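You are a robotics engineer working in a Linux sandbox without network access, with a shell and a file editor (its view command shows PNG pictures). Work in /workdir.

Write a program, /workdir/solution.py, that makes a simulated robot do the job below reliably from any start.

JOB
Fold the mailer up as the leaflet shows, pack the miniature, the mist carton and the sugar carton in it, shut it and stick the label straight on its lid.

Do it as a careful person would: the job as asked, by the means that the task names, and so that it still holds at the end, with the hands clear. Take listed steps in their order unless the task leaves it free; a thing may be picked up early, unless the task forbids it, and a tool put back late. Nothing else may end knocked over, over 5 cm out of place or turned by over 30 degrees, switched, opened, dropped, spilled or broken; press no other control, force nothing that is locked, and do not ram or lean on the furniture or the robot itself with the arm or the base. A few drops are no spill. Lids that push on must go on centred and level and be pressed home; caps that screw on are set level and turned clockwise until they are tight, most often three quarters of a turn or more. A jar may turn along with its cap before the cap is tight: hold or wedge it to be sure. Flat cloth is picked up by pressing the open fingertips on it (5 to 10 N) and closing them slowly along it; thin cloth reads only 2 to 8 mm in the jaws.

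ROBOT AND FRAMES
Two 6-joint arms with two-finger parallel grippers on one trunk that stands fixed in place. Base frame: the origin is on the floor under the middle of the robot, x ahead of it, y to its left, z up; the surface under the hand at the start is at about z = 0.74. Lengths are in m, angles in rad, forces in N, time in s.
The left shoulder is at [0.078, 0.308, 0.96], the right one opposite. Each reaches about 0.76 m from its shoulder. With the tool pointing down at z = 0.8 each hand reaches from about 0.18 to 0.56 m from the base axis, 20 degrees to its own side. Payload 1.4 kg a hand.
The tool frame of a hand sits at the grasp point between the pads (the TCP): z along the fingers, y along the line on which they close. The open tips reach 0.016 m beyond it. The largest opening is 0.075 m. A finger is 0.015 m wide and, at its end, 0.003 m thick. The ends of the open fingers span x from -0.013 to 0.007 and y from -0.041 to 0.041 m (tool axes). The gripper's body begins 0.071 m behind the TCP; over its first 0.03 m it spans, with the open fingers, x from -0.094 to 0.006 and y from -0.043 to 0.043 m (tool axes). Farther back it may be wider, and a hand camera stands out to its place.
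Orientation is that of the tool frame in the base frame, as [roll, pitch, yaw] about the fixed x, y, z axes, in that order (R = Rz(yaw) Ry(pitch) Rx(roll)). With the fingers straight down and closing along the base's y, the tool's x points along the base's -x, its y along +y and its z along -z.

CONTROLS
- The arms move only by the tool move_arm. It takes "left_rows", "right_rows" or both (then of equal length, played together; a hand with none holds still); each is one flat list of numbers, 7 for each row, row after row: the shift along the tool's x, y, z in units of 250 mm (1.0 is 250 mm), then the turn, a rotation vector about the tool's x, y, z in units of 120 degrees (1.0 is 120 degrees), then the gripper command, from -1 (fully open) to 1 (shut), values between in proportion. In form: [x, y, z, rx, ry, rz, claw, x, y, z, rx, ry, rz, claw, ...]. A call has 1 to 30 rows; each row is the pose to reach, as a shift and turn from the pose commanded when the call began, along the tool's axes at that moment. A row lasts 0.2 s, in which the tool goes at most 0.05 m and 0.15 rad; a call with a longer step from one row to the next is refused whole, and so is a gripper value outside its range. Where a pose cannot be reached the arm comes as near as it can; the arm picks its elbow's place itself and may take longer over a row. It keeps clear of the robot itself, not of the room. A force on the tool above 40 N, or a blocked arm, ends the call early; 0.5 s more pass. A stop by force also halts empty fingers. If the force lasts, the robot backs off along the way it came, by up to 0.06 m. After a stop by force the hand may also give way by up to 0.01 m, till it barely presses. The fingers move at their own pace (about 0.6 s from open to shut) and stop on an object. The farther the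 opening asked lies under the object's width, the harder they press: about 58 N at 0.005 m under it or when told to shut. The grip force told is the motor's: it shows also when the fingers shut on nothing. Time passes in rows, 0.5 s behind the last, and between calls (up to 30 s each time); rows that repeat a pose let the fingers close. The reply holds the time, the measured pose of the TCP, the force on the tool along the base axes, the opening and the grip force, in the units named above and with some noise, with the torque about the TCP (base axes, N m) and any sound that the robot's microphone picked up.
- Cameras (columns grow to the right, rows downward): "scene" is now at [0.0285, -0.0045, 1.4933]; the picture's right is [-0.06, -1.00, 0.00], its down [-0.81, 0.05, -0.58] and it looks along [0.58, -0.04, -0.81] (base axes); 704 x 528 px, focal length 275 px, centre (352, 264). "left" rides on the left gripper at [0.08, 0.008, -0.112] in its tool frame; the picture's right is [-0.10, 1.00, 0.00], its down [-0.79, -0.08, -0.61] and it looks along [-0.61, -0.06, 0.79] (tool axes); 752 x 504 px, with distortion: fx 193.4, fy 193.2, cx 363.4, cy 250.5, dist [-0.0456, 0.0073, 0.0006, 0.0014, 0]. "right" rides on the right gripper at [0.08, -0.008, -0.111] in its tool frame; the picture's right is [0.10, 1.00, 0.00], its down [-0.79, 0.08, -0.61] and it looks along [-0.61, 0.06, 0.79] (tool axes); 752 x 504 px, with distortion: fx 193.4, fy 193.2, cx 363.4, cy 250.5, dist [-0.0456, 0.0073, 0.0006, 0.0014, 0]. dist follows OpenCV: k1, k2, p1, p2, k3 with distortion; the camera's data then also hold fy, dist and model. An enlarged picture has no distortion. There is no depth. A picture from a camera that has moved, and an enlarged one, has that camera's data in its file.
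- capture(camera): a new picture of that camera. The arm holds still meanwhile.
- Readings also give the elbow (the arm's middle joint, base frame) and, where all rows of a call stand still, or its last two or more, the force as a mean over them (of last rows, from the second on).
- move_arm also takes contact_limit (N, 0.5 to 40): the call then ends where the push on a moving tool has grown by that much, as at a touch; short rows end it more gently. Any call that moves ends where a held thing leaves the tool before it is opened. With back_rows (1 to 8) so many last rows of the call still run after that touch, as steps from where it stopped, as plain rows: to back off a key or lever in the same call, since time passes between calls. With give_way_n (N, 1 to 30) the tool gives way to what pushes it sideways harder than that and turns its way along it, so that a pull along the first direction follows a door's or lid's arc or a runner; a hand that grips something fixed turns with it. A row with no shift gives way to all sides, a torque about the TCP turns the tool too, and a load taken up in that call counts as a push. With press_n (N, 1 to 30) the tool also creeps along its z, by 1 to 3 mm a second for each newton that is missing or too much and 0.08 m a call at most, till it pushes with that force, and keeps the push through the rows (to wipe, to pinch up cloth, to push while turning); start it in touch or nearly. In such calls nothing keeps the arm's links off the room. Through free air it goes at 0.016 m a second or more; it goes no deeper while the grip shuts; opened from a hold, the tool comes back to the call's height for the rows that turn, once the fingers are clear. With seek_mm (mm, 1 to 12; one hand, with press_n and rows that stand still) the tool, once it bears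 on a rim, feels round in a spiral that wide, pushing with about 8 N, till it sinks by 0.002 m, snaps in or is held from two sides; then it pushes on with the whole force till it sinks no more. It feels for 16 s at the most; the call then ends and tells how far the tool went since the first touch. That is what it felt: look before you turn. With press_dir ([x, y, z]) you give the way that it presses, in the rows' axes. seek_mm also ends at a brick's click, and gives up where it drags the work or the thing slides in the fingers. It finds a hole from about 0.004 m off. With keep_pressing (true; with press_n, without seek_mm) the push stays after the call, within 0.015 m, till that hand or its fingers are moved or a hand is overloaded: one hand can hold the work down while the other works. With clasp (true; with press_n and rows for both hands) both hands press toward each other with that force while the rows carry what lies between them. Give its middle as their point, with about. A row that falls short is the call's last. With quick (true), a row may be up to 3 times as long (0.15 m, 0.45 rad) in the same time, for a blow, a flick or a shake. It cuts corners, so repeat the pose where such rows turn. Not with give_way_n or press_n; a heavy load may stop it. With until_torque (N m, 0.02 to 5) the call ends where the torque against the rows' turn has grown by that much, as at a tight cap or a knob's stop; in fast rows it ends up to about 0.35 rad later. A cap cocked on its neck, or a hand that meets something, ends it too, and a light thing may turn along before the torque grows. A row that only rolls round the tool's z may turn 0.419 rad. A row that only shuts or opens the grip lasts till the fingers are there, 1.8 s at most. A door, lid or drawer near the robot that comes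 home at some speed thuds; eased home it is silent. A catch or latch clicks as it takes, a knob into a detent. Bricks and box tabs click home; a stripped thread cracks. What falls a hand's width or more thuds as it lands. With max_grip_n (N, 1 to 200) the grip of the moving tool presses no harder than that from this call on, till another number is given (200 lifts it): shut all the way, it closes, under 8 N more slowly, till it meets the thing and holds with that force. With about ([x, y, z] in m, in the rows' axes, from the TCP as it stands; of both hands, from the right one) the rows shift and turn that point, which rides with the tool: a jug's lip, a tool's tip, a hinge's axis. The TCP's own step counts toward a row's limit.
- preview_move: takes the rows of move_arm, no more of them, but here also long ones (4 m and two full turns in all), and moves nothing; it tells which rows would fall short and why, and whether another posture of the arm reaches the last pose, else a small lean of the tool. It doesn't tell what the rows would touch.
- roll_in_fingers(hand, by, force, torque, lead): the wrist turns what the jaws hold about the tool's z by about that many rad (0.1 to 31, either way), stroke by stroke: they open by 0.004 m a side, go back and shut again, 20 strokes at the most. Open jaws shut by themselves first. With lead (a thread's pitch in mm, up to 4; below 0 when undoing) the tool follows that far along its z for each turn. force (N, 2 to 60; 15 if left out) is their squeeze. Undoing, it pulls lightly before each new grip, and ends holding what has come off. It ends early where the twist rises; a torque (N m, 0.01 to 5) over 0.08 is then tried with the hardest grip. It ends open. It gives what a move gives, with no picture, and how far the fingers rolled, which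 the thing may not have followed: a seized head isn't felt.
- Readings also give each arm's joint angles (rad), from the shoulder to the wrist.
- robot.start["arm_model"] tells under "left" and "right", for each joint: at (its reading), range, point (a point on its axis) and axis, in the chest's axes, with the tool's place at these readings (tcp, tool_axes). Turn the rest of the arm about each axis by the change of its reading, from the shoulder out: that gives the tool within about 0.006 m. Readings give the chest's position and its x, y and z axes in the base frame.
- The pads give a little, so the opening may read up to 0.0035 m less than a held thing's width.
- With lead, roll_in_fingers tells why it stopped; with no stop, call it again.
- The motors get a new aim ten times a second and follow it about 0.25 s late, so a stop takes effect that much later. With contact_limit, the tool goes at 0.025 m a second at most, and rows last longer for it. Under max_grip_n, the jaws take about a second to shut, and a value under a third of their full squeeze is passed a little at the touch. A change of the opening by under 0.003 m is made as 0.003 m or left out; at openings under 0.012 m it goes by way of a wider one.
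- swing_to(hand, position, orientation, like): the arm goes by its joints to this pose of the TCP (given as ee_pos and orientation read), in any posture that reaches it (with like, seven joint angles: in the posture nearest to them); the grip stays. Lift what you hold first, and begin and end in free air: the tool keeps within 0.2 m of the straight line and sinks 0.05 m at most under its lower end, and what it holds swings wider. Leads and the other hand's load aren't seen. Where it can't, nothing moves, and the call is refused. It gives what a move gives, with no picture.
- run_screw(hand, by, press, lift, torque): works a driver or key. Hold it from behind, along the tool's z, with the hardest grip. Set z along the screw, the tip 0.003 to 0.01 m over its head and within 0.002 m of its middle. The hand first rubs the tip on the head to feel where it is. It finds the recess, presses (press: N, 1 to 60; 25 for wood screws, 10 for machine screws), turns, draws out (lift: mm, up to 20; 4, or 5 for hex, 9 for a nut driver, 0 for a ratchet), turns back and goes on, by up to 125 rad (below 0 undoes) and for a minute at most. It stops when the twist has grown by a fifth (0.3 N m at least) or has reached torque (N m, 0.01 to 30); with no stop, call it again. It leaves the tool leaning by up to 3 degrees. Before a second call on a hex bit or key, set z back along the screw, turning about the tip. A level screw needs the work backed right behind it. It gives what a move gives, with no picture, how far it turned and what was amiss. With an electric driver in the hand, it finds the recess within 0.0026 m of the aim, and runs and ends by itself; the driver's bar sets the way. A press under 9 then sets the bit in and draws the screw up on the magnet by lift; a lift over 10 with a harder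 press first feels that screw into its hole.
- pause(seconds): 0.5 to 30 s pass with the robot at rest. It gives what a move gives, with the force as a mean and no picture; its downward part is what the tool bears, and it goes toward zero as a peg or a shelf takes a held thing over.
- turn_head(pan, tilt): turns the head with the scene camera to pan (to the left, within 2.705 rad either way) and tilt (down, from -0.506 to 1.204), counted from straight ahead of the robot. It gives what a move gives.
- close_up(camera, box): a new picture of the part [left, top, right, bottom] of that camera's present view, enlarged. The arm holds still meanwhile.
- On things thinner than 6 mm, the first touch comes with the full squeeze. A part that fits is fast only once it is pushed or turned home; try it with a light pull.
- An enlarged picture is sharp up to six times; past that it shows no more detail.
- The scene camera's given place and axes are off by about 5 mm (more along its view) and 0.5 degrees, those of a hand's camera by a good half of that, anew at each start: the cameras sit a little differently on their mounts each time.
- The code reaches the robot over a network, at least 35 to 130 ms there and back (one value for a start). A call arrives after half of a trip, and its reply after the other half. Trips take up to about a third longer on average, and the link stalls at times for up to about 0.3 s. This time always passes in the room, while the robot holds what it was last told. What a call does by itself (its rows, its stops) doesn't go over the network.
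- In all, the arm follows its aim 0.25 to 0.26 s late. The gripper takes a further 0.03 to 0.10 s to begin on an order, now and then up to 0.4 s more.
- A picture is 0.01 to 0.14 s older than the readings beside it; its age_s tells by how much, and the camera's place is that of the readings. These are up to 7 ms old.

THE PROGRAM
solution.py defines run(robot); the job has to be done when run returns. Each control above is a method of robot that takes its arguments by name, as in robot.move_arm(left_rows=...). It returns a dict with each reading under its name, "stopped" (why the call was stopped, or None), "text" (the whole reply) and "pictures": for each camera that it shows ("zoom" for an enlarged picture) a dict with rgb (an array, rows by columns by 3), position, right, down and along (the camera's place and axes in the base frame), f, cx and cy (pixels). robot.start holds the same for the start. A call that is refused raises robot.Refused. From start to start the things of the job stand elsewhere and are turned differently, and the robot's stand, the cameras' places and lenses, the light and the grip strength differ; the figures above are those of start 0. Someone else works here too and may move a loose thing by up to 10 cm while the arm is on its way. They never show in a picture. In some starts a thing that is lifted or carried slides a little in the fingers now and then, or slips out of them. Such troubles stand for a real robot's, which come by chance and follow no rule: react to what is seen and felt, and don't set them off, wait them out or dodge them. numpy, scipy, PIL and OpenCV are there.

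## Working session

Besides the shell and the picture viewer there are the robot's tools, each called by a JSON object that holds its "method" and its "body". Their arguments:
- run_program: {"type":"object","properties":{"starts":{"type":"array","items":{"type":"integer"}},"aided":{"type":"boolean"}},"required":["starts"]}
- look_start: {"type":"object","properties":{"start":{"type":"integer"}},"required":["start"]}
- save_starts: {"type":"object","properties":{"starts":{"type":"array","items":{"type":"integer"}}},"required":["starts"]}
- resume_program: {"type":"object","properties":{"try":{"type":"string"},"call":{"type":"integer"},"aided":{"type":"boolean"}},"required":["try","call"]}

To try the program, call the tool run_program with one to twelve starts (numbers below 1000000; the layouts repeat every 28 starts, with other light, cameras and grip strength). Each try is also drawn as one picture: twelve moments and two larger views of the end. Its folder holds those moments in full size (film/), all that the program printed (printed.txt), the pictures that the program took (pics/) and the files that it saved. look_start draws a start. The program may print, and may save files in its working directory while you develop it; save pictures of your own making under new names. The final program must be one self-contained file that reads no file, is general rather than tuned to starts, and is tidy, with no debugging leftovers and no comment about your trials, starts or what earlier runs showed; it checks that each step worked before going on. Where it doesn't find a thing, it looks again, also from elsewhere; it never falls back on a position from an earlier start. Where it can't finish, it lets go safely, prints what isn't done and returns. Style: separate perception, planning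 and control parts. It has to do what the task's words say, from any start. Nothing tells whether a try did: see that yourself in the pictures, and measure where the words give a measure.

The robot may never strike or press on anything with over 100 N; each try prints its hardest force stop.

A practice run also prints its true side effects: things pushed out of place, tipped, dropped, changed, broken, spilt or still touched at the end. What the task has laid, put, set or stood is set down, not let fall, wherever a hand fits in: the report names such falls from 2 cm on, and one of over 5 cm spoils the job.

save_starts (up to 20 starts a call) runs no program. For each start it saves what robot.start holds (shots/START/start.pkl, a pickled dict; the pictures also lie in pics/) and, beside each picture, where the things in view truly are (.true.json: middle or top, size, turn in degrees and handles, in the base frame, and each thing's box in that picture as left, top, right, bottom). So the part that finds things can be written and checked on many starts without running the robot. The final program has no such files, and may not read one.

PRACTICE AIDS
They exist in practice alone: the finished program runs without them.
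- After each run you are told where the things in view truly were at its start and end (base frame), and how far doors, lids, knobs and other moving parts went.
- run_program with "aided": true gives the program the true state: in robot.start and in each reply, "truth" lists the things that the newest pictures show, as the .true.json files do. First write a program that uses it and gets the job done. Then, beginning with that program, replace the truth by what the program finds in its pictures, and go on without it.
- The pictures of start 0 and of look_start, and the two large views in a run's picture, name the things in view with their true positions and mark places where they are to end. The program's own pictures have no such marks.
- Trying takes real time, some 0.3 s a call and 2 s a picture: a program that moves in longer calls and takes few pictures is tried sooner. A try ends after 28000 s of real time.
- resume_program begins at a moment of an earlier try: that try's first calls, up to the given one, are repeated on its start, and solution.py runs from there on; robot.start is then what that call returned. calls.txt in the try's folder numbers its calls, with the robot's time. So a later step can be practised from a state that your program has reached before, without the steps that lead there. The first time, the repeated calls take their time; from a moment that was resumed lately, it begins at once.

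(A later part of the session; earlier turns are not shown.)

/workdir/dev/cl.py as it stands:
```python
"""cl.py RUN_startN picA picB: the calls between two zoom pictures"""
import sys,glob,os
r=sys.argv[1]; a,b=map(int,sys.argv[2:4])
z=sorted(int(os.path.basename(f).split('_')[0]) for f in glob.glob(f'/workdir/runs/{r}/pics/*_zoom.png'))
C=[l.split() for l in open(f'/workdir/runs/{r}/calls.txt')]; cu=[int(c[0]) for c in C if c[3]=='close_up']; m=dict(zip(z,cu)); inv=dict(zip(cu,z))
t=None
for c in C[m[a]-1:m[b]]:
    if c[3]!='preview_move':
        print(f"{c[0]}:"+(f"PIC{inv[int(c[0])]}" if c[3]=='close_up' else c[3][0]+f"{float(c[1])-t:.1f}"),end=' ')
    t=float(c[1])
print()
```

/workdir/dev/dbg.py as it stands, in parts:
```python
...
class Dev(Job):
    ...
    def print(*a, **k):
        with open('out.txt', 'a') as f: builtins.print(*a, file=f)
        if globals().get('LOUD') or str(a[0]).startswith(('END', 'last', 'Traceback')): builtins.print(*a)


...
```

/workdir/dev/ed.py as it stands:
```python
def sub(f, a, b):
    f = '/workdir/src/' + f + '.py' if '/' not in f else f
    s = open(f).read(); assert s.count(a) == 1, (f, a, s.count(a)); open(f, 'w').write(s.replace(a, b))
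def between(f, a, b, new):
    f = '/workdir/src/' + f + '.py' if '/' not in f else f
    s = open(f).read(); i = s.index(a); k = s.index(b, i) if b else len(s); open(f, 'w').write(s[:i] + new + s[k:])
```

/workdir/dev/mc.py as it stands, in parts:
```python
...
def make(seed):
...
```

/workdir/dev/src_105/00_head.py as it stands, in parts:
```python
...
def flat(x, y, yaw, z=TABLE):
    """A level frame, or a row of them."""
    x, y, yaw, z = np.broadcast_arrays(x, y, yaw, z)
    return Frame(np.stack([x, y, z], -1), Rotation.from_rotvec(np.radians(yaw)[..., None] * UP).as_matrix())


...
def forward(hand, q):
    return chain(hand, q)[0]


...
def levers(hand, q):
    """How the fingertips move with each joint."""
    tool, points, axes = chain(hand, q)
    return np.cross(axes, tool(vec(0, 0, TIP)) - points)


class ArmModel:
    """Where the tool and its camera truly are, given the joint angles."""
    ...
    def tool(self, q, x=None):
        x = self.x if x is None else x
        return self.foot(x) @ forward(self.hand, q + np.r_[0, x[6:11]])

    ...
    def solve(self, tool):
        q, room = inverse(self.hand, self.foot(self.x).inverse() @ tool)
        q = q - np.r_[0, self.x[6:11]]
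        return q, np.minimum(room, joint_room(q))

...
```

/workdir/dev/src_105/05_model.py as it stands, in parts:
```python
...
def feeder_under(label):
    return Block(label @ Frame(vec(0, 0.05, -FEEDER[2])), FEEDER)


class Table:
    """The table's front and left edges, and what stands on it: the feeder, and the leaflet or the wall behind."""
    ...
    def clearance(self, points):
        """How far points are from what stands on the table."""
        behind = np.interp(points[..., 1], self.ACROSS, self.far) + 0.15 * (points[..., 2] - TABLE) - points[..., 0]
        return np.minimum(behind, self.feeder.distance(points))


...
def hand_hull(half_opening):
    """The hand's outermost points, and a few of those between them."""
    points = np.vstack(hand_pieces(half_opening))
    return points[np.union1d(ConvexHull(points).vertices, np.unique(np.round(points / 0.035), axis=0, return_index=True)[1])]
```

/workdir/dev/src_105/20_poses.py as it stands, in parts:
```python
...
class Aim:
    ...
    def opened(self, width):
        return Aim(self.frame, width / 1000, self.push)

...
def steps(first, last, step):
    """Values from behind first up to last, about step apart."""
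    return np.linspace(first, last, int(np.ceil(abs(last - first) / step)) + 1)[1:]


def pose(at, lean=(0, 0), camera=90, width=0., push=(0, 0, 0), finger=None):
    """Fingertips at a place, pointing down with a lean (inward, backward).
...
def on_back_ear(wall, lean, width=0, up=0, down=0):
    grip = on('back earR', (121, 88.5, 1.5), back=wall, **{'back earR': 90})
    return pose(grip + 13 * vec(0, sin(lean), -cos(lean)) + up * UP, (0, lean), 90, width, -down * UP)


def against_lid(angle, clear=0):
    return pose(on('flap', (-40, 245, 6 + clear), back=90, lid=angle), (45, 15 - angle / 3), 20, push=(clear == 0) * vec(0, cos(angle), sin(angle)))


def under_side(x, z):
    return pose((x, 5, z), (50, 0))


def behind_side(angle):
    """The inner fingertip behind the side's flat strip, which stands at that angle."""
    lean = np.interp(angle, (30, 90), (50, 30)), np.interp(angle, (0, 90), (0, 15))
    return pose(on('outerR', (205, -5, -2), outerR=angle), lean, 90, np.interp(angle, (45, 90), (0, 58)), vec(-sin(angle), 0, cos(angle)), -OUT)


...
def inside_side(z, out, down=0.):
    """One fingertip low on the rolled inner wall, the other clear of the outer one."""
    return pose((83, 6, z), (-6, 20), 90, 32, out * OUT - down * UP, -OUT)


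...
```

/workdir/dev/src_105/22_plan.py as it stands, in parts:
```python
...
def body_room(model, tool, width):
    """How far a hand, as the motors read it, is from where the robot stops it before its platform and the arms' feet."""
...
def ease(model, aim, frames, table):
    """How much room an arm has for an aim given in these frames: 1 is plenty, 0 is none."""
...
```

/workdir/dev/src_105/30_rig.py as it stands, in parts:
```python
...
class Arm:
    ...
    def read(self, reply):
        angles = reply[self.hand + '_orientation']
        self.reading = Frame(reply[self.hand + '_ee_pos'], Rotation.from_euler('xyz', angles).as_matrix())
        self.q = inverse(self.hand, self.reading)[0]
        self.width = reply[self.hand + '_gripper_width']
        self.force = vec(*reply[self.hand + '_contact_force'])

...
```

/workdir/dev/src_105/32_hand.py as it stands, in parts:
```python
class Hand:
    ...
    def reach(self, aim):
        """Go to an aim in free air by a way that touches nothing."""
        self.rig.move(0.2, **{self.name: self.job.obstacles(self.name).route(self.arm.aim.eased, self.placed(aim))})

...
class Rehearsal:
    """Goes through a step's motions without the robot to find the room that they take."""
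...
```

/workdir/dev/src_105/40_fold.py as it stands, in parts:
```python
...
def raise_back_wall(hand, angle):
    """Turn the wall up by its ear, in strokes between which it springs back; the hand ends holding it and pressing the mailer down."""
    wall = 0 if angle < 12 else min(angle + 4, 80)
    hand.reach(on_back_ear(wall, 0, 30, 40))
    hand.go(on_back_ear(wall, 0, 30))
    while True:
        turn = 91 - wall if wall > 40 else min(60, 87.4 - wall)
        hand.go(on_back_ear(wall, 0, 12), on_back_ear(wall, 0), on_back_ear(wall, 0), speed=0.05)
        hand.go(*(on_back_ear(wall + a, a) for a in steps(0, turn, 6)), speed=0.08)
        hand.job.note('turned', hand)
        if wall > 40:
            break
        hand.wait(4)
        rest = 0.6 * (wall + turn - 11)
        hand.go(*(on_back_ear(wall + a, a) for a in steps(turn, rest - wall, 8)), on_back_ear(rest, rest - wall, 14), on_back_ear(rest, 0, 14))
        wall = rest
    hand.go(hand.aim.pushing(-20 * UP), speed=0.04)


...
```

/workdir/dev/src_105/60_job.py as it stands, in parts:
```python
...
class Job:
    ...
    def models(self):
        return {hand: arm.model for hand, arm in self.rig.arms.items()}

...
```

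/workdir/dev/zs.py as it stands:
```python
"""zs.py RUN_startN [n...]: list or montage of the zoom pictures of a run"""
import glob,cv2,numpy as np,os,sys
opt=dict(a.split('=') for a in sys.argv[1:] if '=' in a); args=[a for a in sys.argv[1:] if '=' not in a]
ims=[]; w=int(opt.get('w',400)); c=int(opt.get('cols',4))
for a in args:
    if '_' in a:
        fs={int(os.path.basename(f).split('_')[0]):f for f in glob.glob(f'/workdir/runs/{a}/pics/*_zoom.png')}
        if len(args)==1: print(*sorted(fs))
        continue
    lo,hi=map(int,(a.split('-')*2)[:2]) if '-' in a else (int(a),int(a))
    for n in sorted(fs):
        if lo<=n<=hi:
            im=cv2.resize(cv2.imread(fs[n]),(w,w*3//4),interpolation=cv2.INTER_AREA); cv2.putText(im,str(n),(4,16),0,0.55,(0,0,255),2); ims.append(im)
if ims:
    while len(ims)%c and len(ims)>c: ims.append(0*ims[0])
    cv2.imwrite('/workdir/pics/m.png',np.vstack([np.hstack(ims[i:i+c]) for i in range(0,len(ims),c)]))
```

```bash
cd /workdir; cat > /tmp/e1.py <<'E'
exec(open('/workdir/dev/ed.py').read())
sub('20_poses',"return pose((x, 5, z), (50, 0))","return pose((x, 5, z), (50, 10), 98)")
sub('20_poses',"lean = np.interp(angle, (30, 90), (50, 30)), np.interp(angle, (0, 90), (0, 15))","lean = np.interp(angle, (30, 90), (50, 30)), np.interp(angle, (0, 90), (10, 15))")
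sub('40_fold',"""    wall = 0 if angle < 12 else min(angle + 4, 80)
    hand.reach(on_back_ear(wall, 0, 30, 40))
    hand.go(on_back_ear(wall, 0, 30))
    while True:
        turn = 91 - wall if wall > 40 else min(60, 87.4 - wall)
        hand.go(on_back_ear(wall, 0, 12), on_back_ear(wall, 0), on_back_ear(wall, 0), speed=0.05)
        hand.go(*(on_back_ear(wall + a, a) for a in steps(0, turn, 6)), speed=0.08)
""","""    wall, lean = (0, 6) if angle < 12 else (min(angle + 4, 80), 0)
    hand.reach(on_back_ear(wall, lean, 30, 40))
    hand.go(on_back_ear(wall, lean, 30))
    while True:
        turn = 91 - wall if wall > 40 else min(60 - lean, 87.4 - wall)
        hand.go(on_back_ear(wall, lean, 12), on_back_ear(wall, lean), on_back_ear(wall, lean), speed=0.05)
        hand.go(*(on_back_ear(wall + a, lean + a) for a in steps(0, turn, 6)), speed=0.08)
""")
sub('40_fold',"""        hand.go(*(on_back_ear(wall + a, a) for a in steps(turn, rest - wall, 8)), on_back_ear(rest, rest - wall, 14), on_back_ear(rest, 0, 14))
        wall = rest
""","""        back = [on_back_ear(wall + a, lean + a) for a in steps(turn, rest - wall, 8)]
        hand.go(*back, back[-1].opened(14), on_back_ear(rest, 0, 14))
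        wall, lean = rest, 0
""")
E
python3 /tmp/e1.py; cat > /tmp/c.py <<'E'
import sys; sys.argv=['x']; __name__='x'
exec(open('/workdir/dev/mc.py').read())
np.set_printoptions(linewidth=200,precision=2,suppress=True)
from collections import Counter
for k in range(15):
  if k in (8,9): continue
  out=[];cnt=Counter()
  for seed in (400,402,404,406):
    j=make(seed)
    j.table=Table(0.2,0.6,np.full(len(Table.ACROSS),0.9),feeder_under(flat(0.45,-0.7,-90,0.815)))
    d=Rehearsal(j,STEPS[k],j.shapes[k]).demands
    names=[(h[0],*(1000*a.tips).round().astype(int).tolist(),int(np.linalg.norm(a.push))) for h in HANDS for a in d.aims[h]]
    E=np.array([ease(j.models[h],a,PLACES,j.table) for h in HANDS for a in d.aims[h]])
    m=E.min(0); b=np.argmin(d.costs)
    out.append(f'{m[b]:.2f}@{PLACES.p[b,0]*1000:.0f},{PLACES.p[b,1]*1000:.0f},{PLACES.yaw[b]:.0f} n{(m>0.6).sum()}/{(m>0).sum()}')
    near=(np.linalg.norm(PLACES.p-PLACES.p[b],axis=1)<0.035)&(np.abs(PLACES.yaw-PLACES.yaw[b])<11)&(m<0.1)
    cnt.update(names[i] for i in E.argmin(0)[near])
  print(k,*out,cnt.most_common(4),sep=' | ')
E
SRC=/workdir/dev/src_105 python3 /tmp/c.py | sed -n 6,7p;  python3 /tmp/c.py
```

```text
5 | 1.00@415,-120,-80 n19/75 | 1.00@403,-140,-80 n8/59 | 0.87@403,-140,-80 n7/52 | 1.00@403,-100,-80 n14/65 | [(('r', 90, 24, 34, 20), 30), (('r', 90, 88, 60, 0), 27), (('l', -100, 6, 24, 18), 24), (('l', 40, 133, 168, 1), 18)]
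6 | 1.00@415,-100,-90 n411/544 | 1.00@415,-100,-90 n436/572 | 1.00@415,-80,-90 n458/591 | 1.00@415,-100,-90 n471/620 | [(('r', 255, 5, 50, 0), 62)]
0 | 1.00@415,-40,-90 n453/573 | 1.00@415,-40,-90 n410/526 | 1.00@415,-60,-90 n365/474 | 1.00@415,20,-90 n332/431 | [(('l', -105, 76, 28, 7), 43), (('r', 35, 76, 23, 0), 18), (('r', 35, 76, 3, 22), 1)]
1 | 1.00@415,-160,-90 n254/382 | 1.00@415,-160,-90 n228/358 | 1.00@415,-160,-90 n201/330 | 1.00@415,-160,-90 n280/421 | [(('l', -141, -80, 15, 0), 12)]
2 | 1.00@415,-80,-90 n705/880 | 1.00@415,-100,-90 n752/929 | 1.00@415,-100,-90 n788/964 | 1.00@415,-80,-90 n684/860 | [(('l', -115, -50, 43, 0), 52), (('l', -90, -21, 98, 0), 7), (('l', -73, -28, 43, 0), 2), (('l', -70, -31, 43, 0), 1)]
3 | 1.00@415,-20,-90 n484/610 | 1.00@415,-40,-90 n449/567 | 1.00@415,-40,-90 n396/511 | 1.00@415,20,-90 n340/453 | [(('l', -35, 76, 23, 0), 37), (('r', 105, 76, 28, 7), 17), (('r', 98, 76, 80, 0), 5), (('l', -35, 76, 3, 22), 3)]
4 | 1.00@415,-160,-90 n687/830 | 1.00@415,-160,-90 n648/799 | 1.00@415,-160,-90 n610/760 | 1.00@415,-140,-90 n688/826 | [(('l', -140, 0, 23, 0), 9), (('l', -140, 0, 3, 15), 1)]
5 | 1.00@415,-120,-80 n33/114 | 1.00@428,-80,-90 n29/97 | 1.00@415,-100,-90 n27/90 | 1.00@428,-40,-90 n38/115 | [(('r', 90, 24, 34, 20), 37), (('l', 40, 133, 168, 1), 22), (('r', 90, 71, 35, 0), 16), (('l', -255, 5, 8, 0), 6)]
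6 | 1.00@415,-140,-90 n455/591 | 1.00@415,-140,-90 n473/625 | 1.00@415,-140,-90 n493/640 | 1.00@415,-140,-90 n527/669 | [(('r', 255, 5, 50, 0), 61)]
7 | 1.00@415,-0,-90 n527/681 | 1.00@415,-0,-90 n526/678 | 1.00@415,-0,-90 n533/683 | 0.89@403,-0,-90 n467/601 | [(('l', 0, 2, 92, 0), 11)]
10 | 1.00@415,-160,-90 n572/643 | 1.00@415,-160,-90 n570/651 | 1.00@415,-160,-90 n561/640 | 1.00@403,-160,-90 n540/610 | [(('l', -169, 118, 147, 0), 40)]
11 | 1.00@415,20,-90 n633/741 | 1.00@415,20,-90 n612/714 | 0.94@415,100,-90 n588/685 | 1.00@415,40,-90 n589/703 | [(('r', 169, 118, 147, 0), 68), (('r', 123, 88, 119, 1), 1)]
12 | 1.00@415,-60,-90 n516/730 | 1.00@415,-60,-90 n580/755 | 1.00@403,-60,-90 n561/733 | 1.00@415,-60,-90 n513/714 | [(('r', 96, 112, 209, 0), 68)]
13 | 1.00@415,-160,-90 n555/673 | 1.00@415,-160,-90 n495/623 | 1.00@415,-160,-90 n437/569 | 1.00@415,-160,-90 n548/689 | []
14 | 1.00@415,-0,-80 n397/535 | 0.95@428,-40,-90 n450/580 | 0.98@415,-40,-90 n495/630 | 0.89@415,-20,-90 n406/533 | [(('r', 0, -41, 80, 0), 31), (('l', 15, 20, 84, 0), 8), (('l', 15, 20, 70, 4), 5), (('l', -60, 22, 110, 0), 5)]
```

```bash
cd /workdir; grep -n "class Table" -A32 src/05_model.py; cat > /tmp/d.py <<'E'
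import sys; sys.argv=['x']; __name__='x'
exec(open('/workdir/dev/mc.py').read())
np.set_printoptions(linewidth=200,precision=2,suppress=True)
m=ArmModel('right'); table=Table(0.2,0.6,np.full(len(Table.ACROSS),0.9),feeder_under(flat(0.45,-0.7,-90,0.815)))
for f in (flat(.39,-.04,-90),flat(.415,-.04,-90),flat(.415,-.04,-100),flat(.415,-.08,-100)):
  for push in (0,20):
    aim=on_back_ear(91,46,down=push); tool=f@aim.frame; q,room=m.solve(tool)
    told=forward('right',q+levers('right',q)@f.R@aim.push/STIFFNESS)
    print(f.p[:2],f.yaw,push,q,'room %.2f'%room,'hull %.3f'%table.clearance(tool(hand_hull(0))).min(),'told',m.solve(told)[0],'%.3f'%body_room(m,told,0))
m=ArmModel('left')
for f in (flat(.44,-.04,-90),flat(.44,-.08,-90),flat(.44,-.08,-100)):
    aim=against_lid(-50).of('left'); print(m.solve(f@aim.frame))
    aim=inside_side(22,15,11).of('left'); q,room=m.solve(f@aim.frame); told=forward('left',q+levers('left',q)@f.R@aim.push/STIFFNESS); print('  ',q,room,m.solve(told))
E
python3 /tmp/d.py
```

```text
126:class Table:
127-    """The table's front and left edges, and what stands on it: the feeder, and the leaflet or the wall behind."""
128-
129-    ACROSS = np.arange(-0.75, 0.75, 0.005)
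130-
131-    def __init__(self, front, left, far, feeder):
132-        self.front, self.left, self.feeder = front, left, feeder
133-        far = np.where(self.ACROSS < left - 0.02, far, np.interp(left - 0.02, self.ACROSS, far))
134-        self.far = grey_erosion(far, structure=-3 * np.abs(np.arange(-0.1, 0.101, 0.005)))
135-
136-    def inside(self, points):
137-        """How far points lie inside the edges."""
138-        return np.minimum(points[..., 0] - self.front, self.left - points[..., 1])
139-
140-    def clearance(self, points):
141-        """How far points are from what stands on the table."""
142-        behind = np.interp(points[..., 1], self.ACROSS, self.far) + 0.15 * (points[..., 2] - TABLE) - points[..., 0]
143-        return np.minimum(behind, self.feeder.distance(points))
144-
145-
146-# Height over the fingertip, the finger's two edges (tool x) and its thickness there, in mm.
147-FINGER = np.array([(0, -6, 4, 2.5), (4, -11, 6, 3), (16, -22, 6, 4.5), (28, -34, 6, 6), (48, -58, 6, 14), (60, -78, 6, 19),
148-                   (68, -98, 6, 22), (86, -98, 6, 22)]) / 1000
149-
150-
151-@lru_cache(maxsize=None)
152-def hand_pieces(half_opening):
153-    """Points on the fingers, the body, the motor, the camera and its stalk in the tool's frame (opening in mm)."""
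154-    finger = []
155-    for up in np.r_[0:0.03:0.005, 0.03:0.087:0.008]:
156-        a, b, thick = (np.interp(up, FINGER[:, 0], FINGER[:, k]) for k in (1, 2, 3))
157-        finger += [(x, half_opening / 1000 + t, TIP - up) for x in np.linspace(a, b, 2 + int((b - a) / 0.014)) for t in (0, thick)]
158-    motor = [(-0.044 + 0.03 * cos(a), 0.03 * sin(a), z) for a in range(0, 360, 45) for z in np.arange(-0.2, -0.095, 0.02)]
[ 0.39 -0.04] -89.99999999999999 0 [ 0.59  0.4   2.42 -0.39  1.98  0.44] room 0.63 hull 0.476 told [ 0.59  0.4   2.42 -0.39  1.98  0.44] 0.075
[ 0.39 -0.04] -89.99999999999999 20 [ 0.59  0.4   2.42 -0.39  1.98  0.44] room 0.63 hull 0.476 told [ 0.59  0.5   2.49 -0.13  1.9   0.44] -0.002
[ 0.41 -0.04] -89.99999999999999 0 [ 0.55  0.46  2.33 -0.37  1.96  0.4 ] room 0.72 hull 0.462 told [ 0.55  0.46  2.33 -0.37  1.96  0.4 ] 0.100
[ 0.41 -0.04] -89.99999999999999 20 [ 0.55  0.46  2.33 -0.37  1.96  0.4 ] room 0.72 hull 0.462 told [ 0.55  0.55  2.4  -0.1   1.88  0.4 ] 0.020
[ 0.41 -0.04] -100.0 0 [ 0.61  0.44  2.33 -0.26  2.1   0.61] room 0.73 hull 0.473 told [ 0.61  0.44  2.33 -0.26  2.1   0.61] 0.086
[ 0.41 -0.04] -100.0 20 [ 0.61  0.44  2.33 -0.26  2.1   0.61] room 0.73 hull 0.473 told [ 0.61  0.54  2.39 -0.03  1.99  0.61] 0.013
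[ 0.41 -0.08] -100.0 0 [ 0.5   0.39  2.43 -0.36  2.04  0.51] room 0.62 hull 0.434 told [ 0.5   0.39  2.43 -0.36  2.04  0.51] 0.086
[ 0.41 -0.08] -100.0 20 [ 0.5   0.39  2.43 -0.36  2.04  0.51] room 0.62 hull 0.434 told [ 0.5   0.48  2.5  -0.11  1.94  0.51] 0.007
(array([ 0.57,  0.95,  0.93,  0.45,  1.24, -0.61]), np.float64(0.20135715500569068))
   [0.62 0.8  1.51 0.59 1.85 0.57] 0.6720771107333661 (array([0.54, 0.88, 1.59, 0.84, 2.05, 0.51]), np.float64(0.6930365001456198))
(array([ 0.63,  1.11,  0.62,  0.58,  1.28, -0.57]), np.float64(0.06198249593106331))
   [0.69 0.9  1.33 0.7  1.87 0.64] 0.5021004123616979 (array([0.61, 0.98, 1.41, 0.96, 2.05, 0.58]), np.float64(0.5714677253152436))
(array([ 0.64,  1.3 ,  0.24,  0.81,  1.16, -0.69]), np.float64(-0.044970427616772835))
   [0.67 0.92 1.29 0.67 1.82 0.44] 0.46023113130135335 (array([0.58, 1.01, 1.35, 0.88, 2.04, 0.38]), np.float64(0.5196915984521844))
```

```bash
cd /workdir; cat runs/105_start417/printed.txt | cut -c1-200 | head -8; python3 dev/zs.py 105_start417 | tail -1 | cut -c1-900
```

```text
the back and left walls: the right hand cannot reach [ 0.482 -0.06   0.815]
making room: a move was stopped (a hand comes too close to the robot)
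making room: a move was stopped (a hand comes too close to the robot)
making room: a move was stopped (a hand comes too close to the robot)
making room: a move was stopped (a hand comes too close to the robot)
making room: a move was stopped (a hand comes too close to the robot)
making room: a move was stopped (a hand comes too close to the robot)
the right wall: the mailer cannot be brought to its place
5 6 7 8 9 76 77 78 82 86 106 110 113 131 134 208 211 312 315 337 340 344 360 363 431 434 458 459 492 525 528 544 547 552 553 560 563 567 572 573 603 614 625 626 629 686 689 694 695 706 707 710 715 716 728 729 732 737 738 747 750 755 756 766 769 774 775 776 787 788 789 790 808 809 810 811 812 854 895 896 897 898 899 943 984 985 986 987 988 991 1062 1063 1064 1065 1066 1092 1093 1094 1095 1096 1108 1109 1110 1111 1112 1123 1124 1125 1126 1127 1130 1131 1132 1133 1134 1135 1136 1137 1138 1139 1142 1143 1144 1145 1146
```

```bash
cd /workdir; python3 dev/zs.py 105_start417 544 567 603 614 625 629 686 694 w=480 cols=4; python3 dev/cl.py 105_start417 629 686 | grep -v preview | cut -c1-100 | tr '\n' ';'
```

```text
582:PIC629 584:m4.5 586:m1.9 588:m1.4 590:m2.2 592:m2.0 594:m1.8 596:m2.1 598:m2.1 600:m1.7 602:m2.2;
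```

View /workdir/pics/m.png

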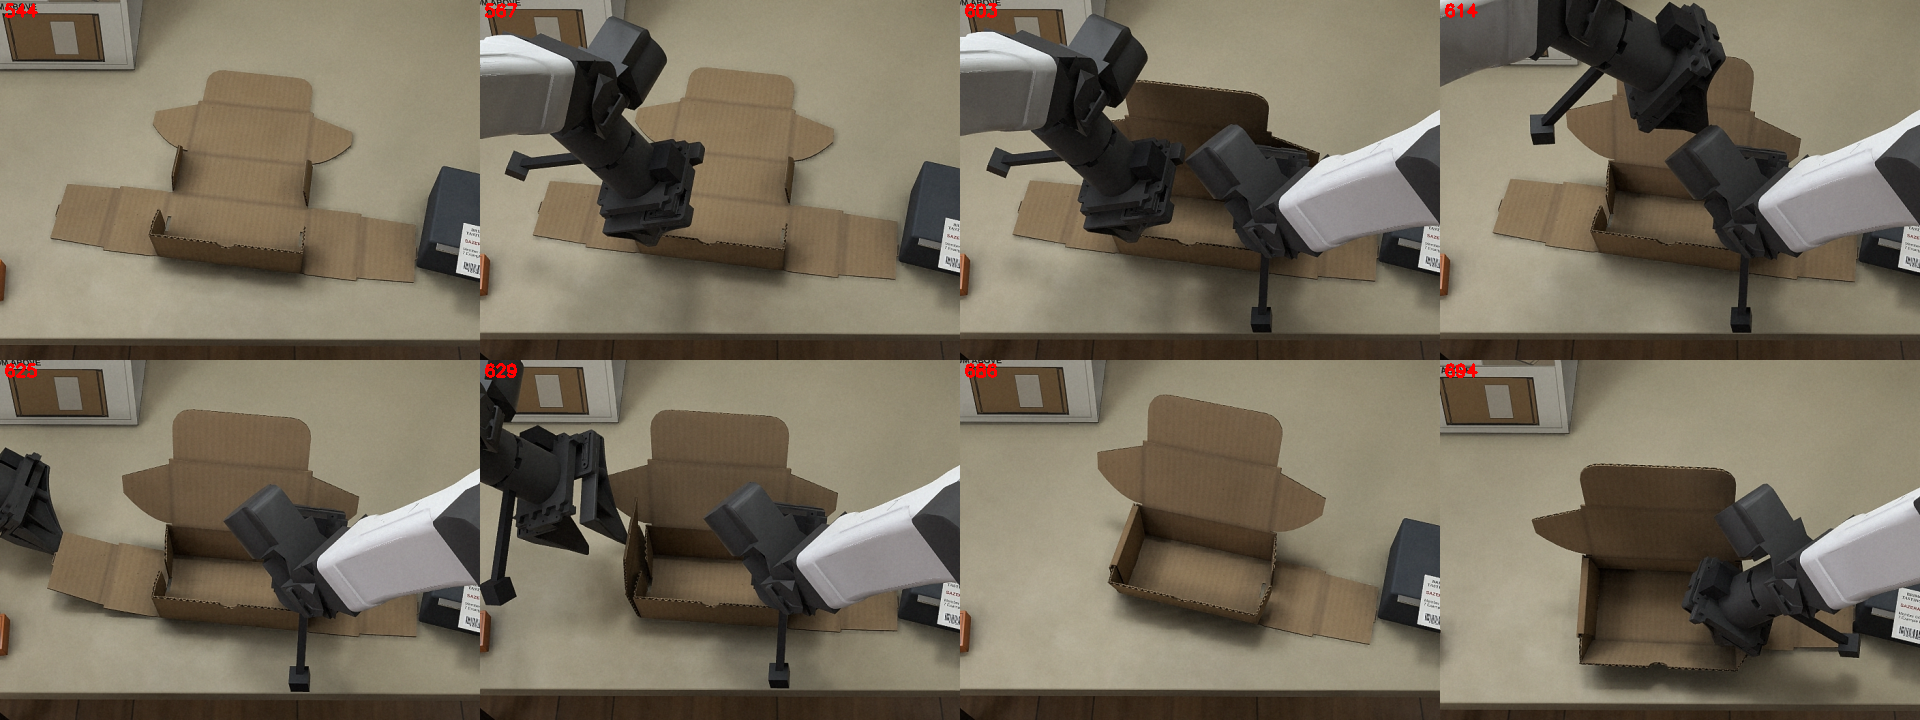

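```bash
cd /workdir; cat dev/dbg.py | cut -c1-260; cat dev/all.py; ls runs | cut -c1-3 | uniq -c | tail -22 | tr '\n' ' '; du -sh runs; df -h /workdir | tail -1
```

```text
import pickle, time, traceback
np.set_printoptions(precision=4, suppress=True, linewidth=170)
TRUE_NAME = {'front wall': 'front', 'back wall': 'back', 'lid': 'lid', 'tuck flap': 'flap'}
for _s, _w in (('L', 'left'), ('R', 'right')):
    TRUE_NAME.update({f'{_w} front ear': 'front ear' + _s, f'{_w} back ear': 'back ear' + _s, f'{_w} outer wall': 'outer' + _s, f'{_w} wall top': 'top' + _s,
                      f'{_w} inner wall': 'inner' + _s, f'{_w} lid wing': 'wing' + _s})
SHORT = {n: {'front': 'F', 'back': 'B', 'lid': 'Lid', 'flap': 'Fl'}.get(n) or ''.join(w[0] for w in n[:-1].split()) + n[-1] for n in PANELS}


class Spy:
    """Counts calls and keeps the truth."""
    def __init__(self, robot):
        self.r = robot; self.start = robot.start; self.Refused = robot.Refused; self.n = 0; self.truth = {}
    def __getattr__(self, name):
        def call(**kw):
            rep = getattr(self.r, name)(**kw); self.n += 1
            if rep.get('stopped'): print(f'#{self.n} STOP', rep['stopped'][:110])
            heard = rep.get('text', '').partition('heard')[2].split('\n')[0]
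            if heard and not globals().get('Fake'): print(f'#{self.n} heard{heard[:60]}')
            if rep.get('truth'): self.truth = {t['name'].replace('mailer ', ''): t for t in rep['truth']}
            return rep
        return call


def freeze(o):
    if isinstance(o, dict): return {k: freeze(v) for k, v in o.items()}
    if isinstance(o, (list, tuple)): return type(o)(freeze(v) for v in o)
    if type(o).__name__ in ('Frame', 'Aim', 'Arm', 'ArmModel', 'Mailer', 'Block', 'Table', 'Cargo'): return {'__c': type(o).__name__, **freeze(o.__dict__)}
    return o
def thaw(o):
    if isinstance(o, dict):
        d = {k: thaw(v) for k, v in o.items() if k != '__c'}
        if '__c' in o: x = object.__new__(globals()[o['__c']]); x.__dict__.update(d); return Mailer(x.frame, x.angles) if o['__c'] == 'Mailer' else x
        return d
    if isinstance(o, (list, tuple)): return type(o)(thaw(v) for v in o)
    return o
def pack_view(v):
    return dict(png=cv2.imencode('.png', v.rgb)[1].tobytes(), position=v.frame.p, right=v.frame.R[:, 0], down=v.frame.R[:, 1], along=v.frame.R[:, 2], f=v.f[0], fy=v.f[1], cx=v.centre[0], cy=v.centre[1], dist=v.dist)


class Dev(Job):
    """Takes the mailer from the truth, and logs."""
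    first, last, tries, verbose, C, step = 0, 99, 1, True, None, -1
    def __init__(s, robot):
        spy = Spy(robot); s.log = []; s.shown = {}; s.sticky = {}
        st = min(map(pickle.loads, STATES), key=lambda st: abs(st['reply']['t'] - robot.start['t']) + 100 * np.abs(vec(*st['reply']['left_ee_pos']) - robot.start['left_ee_pos']).sum()) if 'STATES' in globals() else None
        if st: spy.n, spy.start = st['n'], st['reply']
        Job.__init__(s, spy)
        if st:
            s.rig.__dict__.update(thaw(st['rig'])); s.__dict__.update(thaw(st['job'])); s.hands = [Hand(s, h) for h in HANDS]; s.first = s.step; s.rig.look()
        s.L, s.R = s.hands
    def keep(s):
        st = dict(n=s.rig.robot.n, reply={k: v for k, v in s.rig.reply.items() if k not in ('pictures', 'truth')},
                  rig=freeze({k: v for k, v in s.rig.__dict__.items() if k not in ('robot', 'reply', 'overview')}),
                  job=freeze({k: v for k, v in s.__dict__.items() if k not in ('rig', 'hands', 'L', 'R', 'log', 'demands', 'first', 'last', 'tries', 'verbose')}))
        pickle.dump(st, open(f'state{s.rig.robot.n}.pkl', 'wb'))
    def true_box(s):
        T = s.rig.robot.truth; m = T.get('mailer')
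        if m is None: return None, 0, 0
        F = flat(*m['centre'][:2], m['yaw'])
        if s.C is None: s.C = s.box.frame @ F.inverse()
        s.sticky.update({TRUE_NAME[k]: t['now'] for k, t in T.items() if 'now' in t})
        return Mailer(s.C @ F, s.sticky), m['tilt'], m['centre'][2] - 0.7415
    def shot(s, tag, v=None, prior=None):
        v = v or s.look(s.box.frame(mm(0, 50, 40)), 0.46); box, tilt, z = s.true_box()
        s.log.append(dict(n=s.rig.robot.n, tag=tag, step=s.step, view=pack_view(v), tint=s.tint, true=freeze(box), tilt=tilt, prior=freeze(prior or s.box), seen=freeze(s.box), arms=freeze(s.rig.arms), T=s.rig.robot.truth, cartons=freeze(s.cartons), C=freeze(s.
        return box, tilt, z
    def tell(s, box, tilt, z):
        if box is None: return 'no truth'
        d = s.box.frame.inverse() @ box.frame; out = ''
        for n, a in box.angles.items():
            if abs(a - s.shown.get(n, 0)) > 2.5: out += f'{SHORT[n]}={a:.0f} '; s.shown[n] = a
        if np.abs(d.p).max() > 0.0025 or abs(d.yaw) > 1.5 or tilt > 1: out += f'|{d.p[0] * 1000:.0f},{d.p[1] * 1000:.0f},{d.yaw:.0f}' + (f' t{tilt}' if tilt > 1 else '')
        return out
    def now(s, hand):
        a = hand.arm; r = lambda v: ','.join(f'{x:.0f}' for x in v); B = s.box.frame.R.T; m = vec(SIDE[hand.name] * -1, 1, 1)
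        return f"{hand.name[0].upper()}(e {r(-m * (B @ a.lag) * 1000)} L {r(m * (B @ a.load))} w{a.width * 1000:.0f})"
    def note(s, tag, *hands):
        if tag is None: return
        if getattr(s, 'traced', ''): print('   lag/extra', s.traced); s.traced = ''
        if not hands: print(f'#{s.rig.robot.n}', tag)
        elif s.verbose: print(f' {s.rig.robot.n + 1}', tag, *(s.now(h) for h in hands), s.tell(*s.shot(tag)))
    def evidence(s, size):
        if size > 0.5: print(f' {s.rig.robot.n} SEARCH')
        s.ev = Job.evidence(s, size); return s.ev
    def observe(s, doubts=(), **expected):
        prior = s.box.folded(**expected); view = Job.observe(s, doubts, **expected); mis = s.ev.mismatch(s.box); del s.ev
        box, tilt, z = s.shot('observe', view, prior); t = s.tell(box, tilt, z) if box else ''; d = prior.frame.inverse() @ s.box.frame
        fresh = [TRUE_NAME[k] for k, v in s.rig.robot.truth.items() if 'now' in v]
        seen = ' '.join(f'{SHORT[n]}~{a:.0f}' for n, a in s.box.angles.items() if n in doubts or (box and n in fresh and abs(a - box.angles[n]) > 10) or (not box and abs(a - prior.angles[n]) > 8))
        moved = f'moved {d.p[0] * 1000:.0f},{d.p[1] * 1000:.0f},{d.yaw:.0f}' if np.abs(d.p).max() > 0.005 or abs(d.yaw) > 3 else ''
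        if t or seen or moved or mis > 0.06: print(f' {s.rig.robot.n} obs', *filter(None, (t, seen, moved, f'MIS {mis:.2f}' * int(mis > 0.06))))
        return view
    def begin(s, k):
        s.step = k
        if k > s.last: raise Trouble('enough')
        s.keep(); print(f'== {k} {STEPS[k].name} state{s.rig.robot.n} t={s.rig.reply["t"]:.0f}')
    def trace(s, hand, extra, way): s.traced = getattr(s, 'traced', '') + f' {hand.arm.lag @ way * 1000:.0f}/{extra:.1f}'
    def main(s, body=None):
        try:
            if s.box is None: s.survey()
            (body or s.work)()
        except Trouble as e: print('END:', e)
        except Exception: print(traceback.format_exc())
        s.keep(); print('last state', s.rig.robot.n, 't', s.rig.reply['t'])
        for i in range(0, len(s.log), 50): pickle.dump(s.log[i:i + 50], open(f'log{i:04d}.pkl', 'wb'))


def WHY(o, *aims):
    for a in aims:
        q, room = o.model.solve(a.frame); body = np.vstack([*o.model.parts(q, a.width)[1:], a.frame(o.cargo)])
        print('   why', a.tips, 'q', q.round(2), 'room %.2f things %.3f table %.3f other %.3f z %.3f plat %.3f' % (room, o.things.query(body)[0].min(), o.table.clearance(body).min(), o.other_arm.query(body)[0].min(), body[:, 2].min() - TABLE, body_room(o.model


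if 'sys' not in globals():
    import builtins
    def print(*a, **k):
        with open('out.txt', 'a') as f: builtins.print(*a, file=f)
        if globals().get('LOUD') or str(a[0]).startswith(('END', 'last', 'Traceback')): builtins.print(*a)


def _park(self, park=Hand.park):
    if self.job.verbose and self.job.step >= 0 and np.linalg.norm(self.arm.aim.tips - self.job.box.frame.p) < 0.3:
        t = self.job.tell(*self.job.shot('park'))
        if t: print(f' {self.rig.robot.n} park', t)
    park(self)
Hand.park = _park


def _load(self):
    bent = (inverse(self.hand, self.command.frame)[0] - self.q) / FRICTION
    return np.linalg.lstsq(levers(self.hand, self.q) / (STIFFNESS * FRICTION)[:, None], bent, rcond=None)[0]
Arm.load = property(_load)
ArmModel.shyness = 0.

def run(robot):
    Dev(robot).main()
      1 086      12 087       1 088       1 089       1 090       1 091       1 092       1 093       1 094       1 095      12 096       3 097      12 098       1 099       1 100       1 101      12 102       1 103       1 104      12 105       1 106       1 107 16G	runs
/dev/vda        252G   18G   64G  22% /
```

```bash
cd /workdir; cat runs/0[89]*/out.txt | grep -o "MIS [0-9.]*" | sort | uniq -c | tr '\n' ' '; echo; for f in runs/0{80,83,87,97,98}_*/out.txt; do awk '/^== /{s=$2} / out 1[5-8] /{c[s]++} END{printf "%d/%d ", c[5], c[6]}' $f; done; echo; grep -h -A22 "^== 5" runs/098_start31[0-2]/out.txt | cut -c1-170 | head -48
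```

```text
      2 MIS 0.06       3 MIS 0.07       1 MIS 0.08       2 MIS 0.09       1 MIS 0.10       1 MIS 0.14       2 MIS 0.15       1 MIS 0.16       1 MIS 0.17       1 MIS 0.20       1 MIS 0.24       1 MIS 0.26       1 MIS 0.29       1 MIS 0.30       1 MIS 0.33 
3/2 1/2 6/2 2/2 2/2 12/0 2/1 2/2 2/2 1/2 3/2 2/2 2/2 2/2 1/1 2/2 2/2 0/0 3/2 2/2 6/0 2/2 2/2 2/2 2/2 2/2 2/2 1/2 2/2 2/2 2/2 1/2 3/2 3/2 2/2 2/2 0/0 0/0 0/0 1/2 3/2 2/2 2/2 2/2 6/2 2/2 2/2 2/2 2/2 2/2 2/2 
== 5 the back and left walls state525 t=599
#529 take miniature lean 0 [ 6. -2.  0.]
#557 aside miniature [0.455 0.37  0.74 ] 180
 565 obs F=91 
#566 back -0
 575 turned R(e 2,-3,-3 L 1,-4,5 w2) B=57 beR=89 |2,-4,-2 t2
 583 turned R(e 0,-2,1 L 0,-1,2 w2) B=83 |1,-3,-1
 591 turned R(e 1,-2,3 L -0,1,1 w2) B=87 |1,-3,-1
 598 obs F=86  beR~100
 603 lid back L(e 0,-6,-2 L -2,4,-4 w0) Lid=-46 Fl=-3 
 607 obs Lid=-24  beR~100
 612 raised R(e -0,-2,-1 L 0,-1,2 w2) B=63 |0,0,1 t24
 619 obs B=88 oL=10 tL=6 iL=6 beR=92  moved 3,-2,3
#620 back 90
 623 90 L(e -0,1,1 L -2,0,-3 w58) oL=84 beR=96 |3,-6,3
 629 inside L(e -6,4,3 L 7,-0,2 w33) beL=89 oL=89 tL=96 iL=67 beR=92 
 632 out 15 L(e 7,10,7 L 13,-1,1 w34) R(e 3,-9,-8 L 8,-1,-19 w2) tL=73 iL=100 beR=89 |-3,3,-3
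 635 down L(e 9,3,-2 L 14,-0,-12 w34) R(e 3,-9,-8 L 8,-1,-18 w2) iL=104 |-3,3,-3
 640 out 16 L(e 14,8,2 L 14,-2,6 w34) R(e 3,-9,-9 L 8,-1,-18 w2) tL=70 iL=110 |-4,3,-3
 643 down L(e 14,2,-4 L 15,-1,-12 w34) R(e 3,-10,-9 L 9,-1,-18 w2) tL=75 iL=105 |-4,3,-3
 648 out 16 L(e 15,6,-1 L 14,-2,8 w34) R(e 2,-10,-9 L 9,-1,-19 w2) |-5,3,-3
 651 down L(e 15,0,-6 L 15,-1,-11 w34) R(e 2,-10,-9 L 9,-0,-19 w2) tL=78 iL=102 |-5,3,-3
 656 out 17 L(e 18,7,1 L 14,-2,7 w34) R(e 1,-10,-9 L 9,-1,-18 w2) |-8,5,-4
```

```bash
cd /workdir; for f in runs/0{80,83,87,97,98}_*/out.txt; do n=$(awk '/^== /{s=$2} / out 1[5-8] /{c[s]++} END{printf "%d", c[5]}' $f); if [ $n -ge 6 ]; then echo $f; awk '/^== /{s=$2} s==5 && / inside /{p=1} s==5 && p' $f | sed 's/ R(e[^)]*)//' | cut -c1-110 | head -24; fi; done
```

```text
runs/080_start15/out.txt
runs/080_start59/out.txt
runs/083_start154/out.txt
 628 inside L(e -2,3,2 L 7,-0,1 w33) beL=89 oL=89 tL=78 iL=92 
 631 out 15 L(e 14,8,4 L 13,-1,2 w33) tL=70 iL=110 beR=88 |-6,2,-2
 634 down L(e 16,1,-12 L 14,-1,-8 w33) tL=74 iL=106 |-6,2,-2
 639 out 16 L(e 28,5,-1 L 12,-2,6 w33) |-21,2,-2 t3
 642 down L(e 31,-0,-15 L 14,-2,-7 w33) beR=83 |-22,3,-3
 647 out 16 L(e 31,3,-4 L 12,-2,8 w33) beR=86 |-24,5,-3 t4
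 650 down L(e 33,-2,-15 L 14,-2,-8 w33) beR=82 |-24,4,-3
 655 out 17 L(e 34,2,-2 L 12,-2,8 w33) |-27,5,-4 t4
 658 down L(e 37,-2,-15 L 14,-2,-9 w33) |-28,5,-4
 663 out 17 L(e 36,2,-2 L 12,-1,8 w33) tL=77 iL=103 |-29,6,-5 t4
 666 down L(e 39,-3,-16 L 14,-2,-8 w33) beR=80 |-30,5,-5
 671 out 18 L(e 39,2,0 L 12,-1,8 w33) beR=83 |-33,7,-5 t5
 674 down L(e 43,-3,-16 L 15,-2,-9 w33) beR=79 |-33,6,-5
 683 park F=85 |-24,7,-6 t2
 690 park B=42 |-5,-7,6 t22
 695 SEARCH
 697 SEARCH
 699 obs |-46,55,-96 t26 B~78 tL~90 iL~90 beR~96 moved 20,49,95 MIS 0.30
   why [ 0.3451 -0.0164  0.844 ] q [ 0.61  0.33  2.39 -0.51  0.88 -0.49] room 0.66 things 0.003 table 0.313 ot
   why [ 0.3517 -0.1546  0.844 ] q [1.29 1.06 0.92 0.98 2.69 1.35] room 0.20 things 0.032 table 0.254 other 0.
the back and left walls: the left hand finds no free way
 706 SEARCH
 708 SEARCH
 710 obs |-52,47,-93 t26 B~78 Lid~-55 tL~90 iL~90 moved 3,6,-3 MIS 0.26
runs/098_start312/out.txt
 629 inside L(e -6,4,3 L 7,-0,2 w33) beL=89 oL=89 tL=96 iL=67 beR=92 
 632 out 15 L(e 7,10,7 L 13,-1,1 w34) tL=73 iL=100 beR=89 |-3,3,-3
 635 down L(e 9,3,-2 L 14,-0,-12 w34) iL=104 |-3,3,-3
 640 out 16 L(e 14,8,2 L 14,-2,6 w34) tL=70 iL=110 |-4,3,-3
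 643 down L(e 14,2,-4 L 15,-1,-12 w34) tL=75 iL=105 |-4,3,-3
 648 out 16 L(e 15,6,-1 L 14,-2,8 w34) |-5,3,-3
 651 down L(e 15,0,-6 L 15,-1,-11 w34) tL=78 iL=102 |-5,3,-3
 656 out 17 L(e 18,7,1 L 14,-2,7 w34) |-8,5,-4
 659 down L(e 19,1,-7 L 16,-1,-12 w34) |-9,4,-4
 664 out 17 L(e 21,5,1 L 14,-2,8 w34) |-11,4,-5 t2
 667 down L(e 22,-1,-9 L 16,-1,-11 w34) beR=86 |-12,4,-4
 672 out 18 L(e 23,6,1 L 14,-2,8 w34) |-13,5,-5 t2
 675 down L(e 24,-2,-10 L 17,-1,-12 w34) tL=81 |-14,5,-5
 684 park F=88 iL=98 |-13,4,-7
 691 park |-4,0,-2
 705 side top 7 L(e -1,-2,2 L -1,0,-7 w29) 
 708 side top 13 L(e -0,-5,-1 L -1,0,-13 w29) tL=90 iL=90 
 711 side top 20 L(e 1,-7,-5 L -1,0,-19 w29) tL=95 iL=85 
 717 obs Lid~-24 oL~91
```

```bash
cd /workdir; cat runs/0[89]*/out.txt | grep -E " (turned|raised|folded|162|33) " | grep -o " [a-z0-9]* [LR](.*w[0-9]*)" | sed 's/(.* w/ w/' | sort | uniq -c | tr '\n' ' '; cat runs/105_start403/printed.txt | cut -c1-400; python3 dev/zs.py 105_start403 | cut -c1-200;  python3 dev/zs.py 105_start403 160-216 w=480 cols=4; python3 dev/cl.py 105_start403 187 212
```

```text
     17  162 L w2)      12  162 L w3)      17  162 L w4)       1  162 L w5)      15  162 R w2)      18  162 R w3)      14  162 R w4)      46  33 L w2)       1  33 L w3)      43  folded R w2)       1  lifted L w41)       2  over L w30)       8  raised L w8)      41  raised L w9)      52  raised R w2)     152  turned R w2) making room: a move was stopped (stopped in row 1 (right hand): the force on the tool passed its limit at 45 N (the readings are from after the stop); the commanded pose is now the measured one)
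5 6 7 8 9 76 77 78 79 115 153 156 178 179 180 184 187 212 213 219 258 261 280 281 282 287 291 313 314 318 321 339 342 346 361 365 437 440 443 459 462 556 560 581 584 587 603 606 629 674 677 698 701 70
164:PIC187 166:m2.0 168:m6.6 170:m6.6 172:m1.4 174:m1.1 176:m0.6 178:m0.9 180:m1.0 182:m3.2 184:m1.1 186:m3.2 187:PIC212 
```

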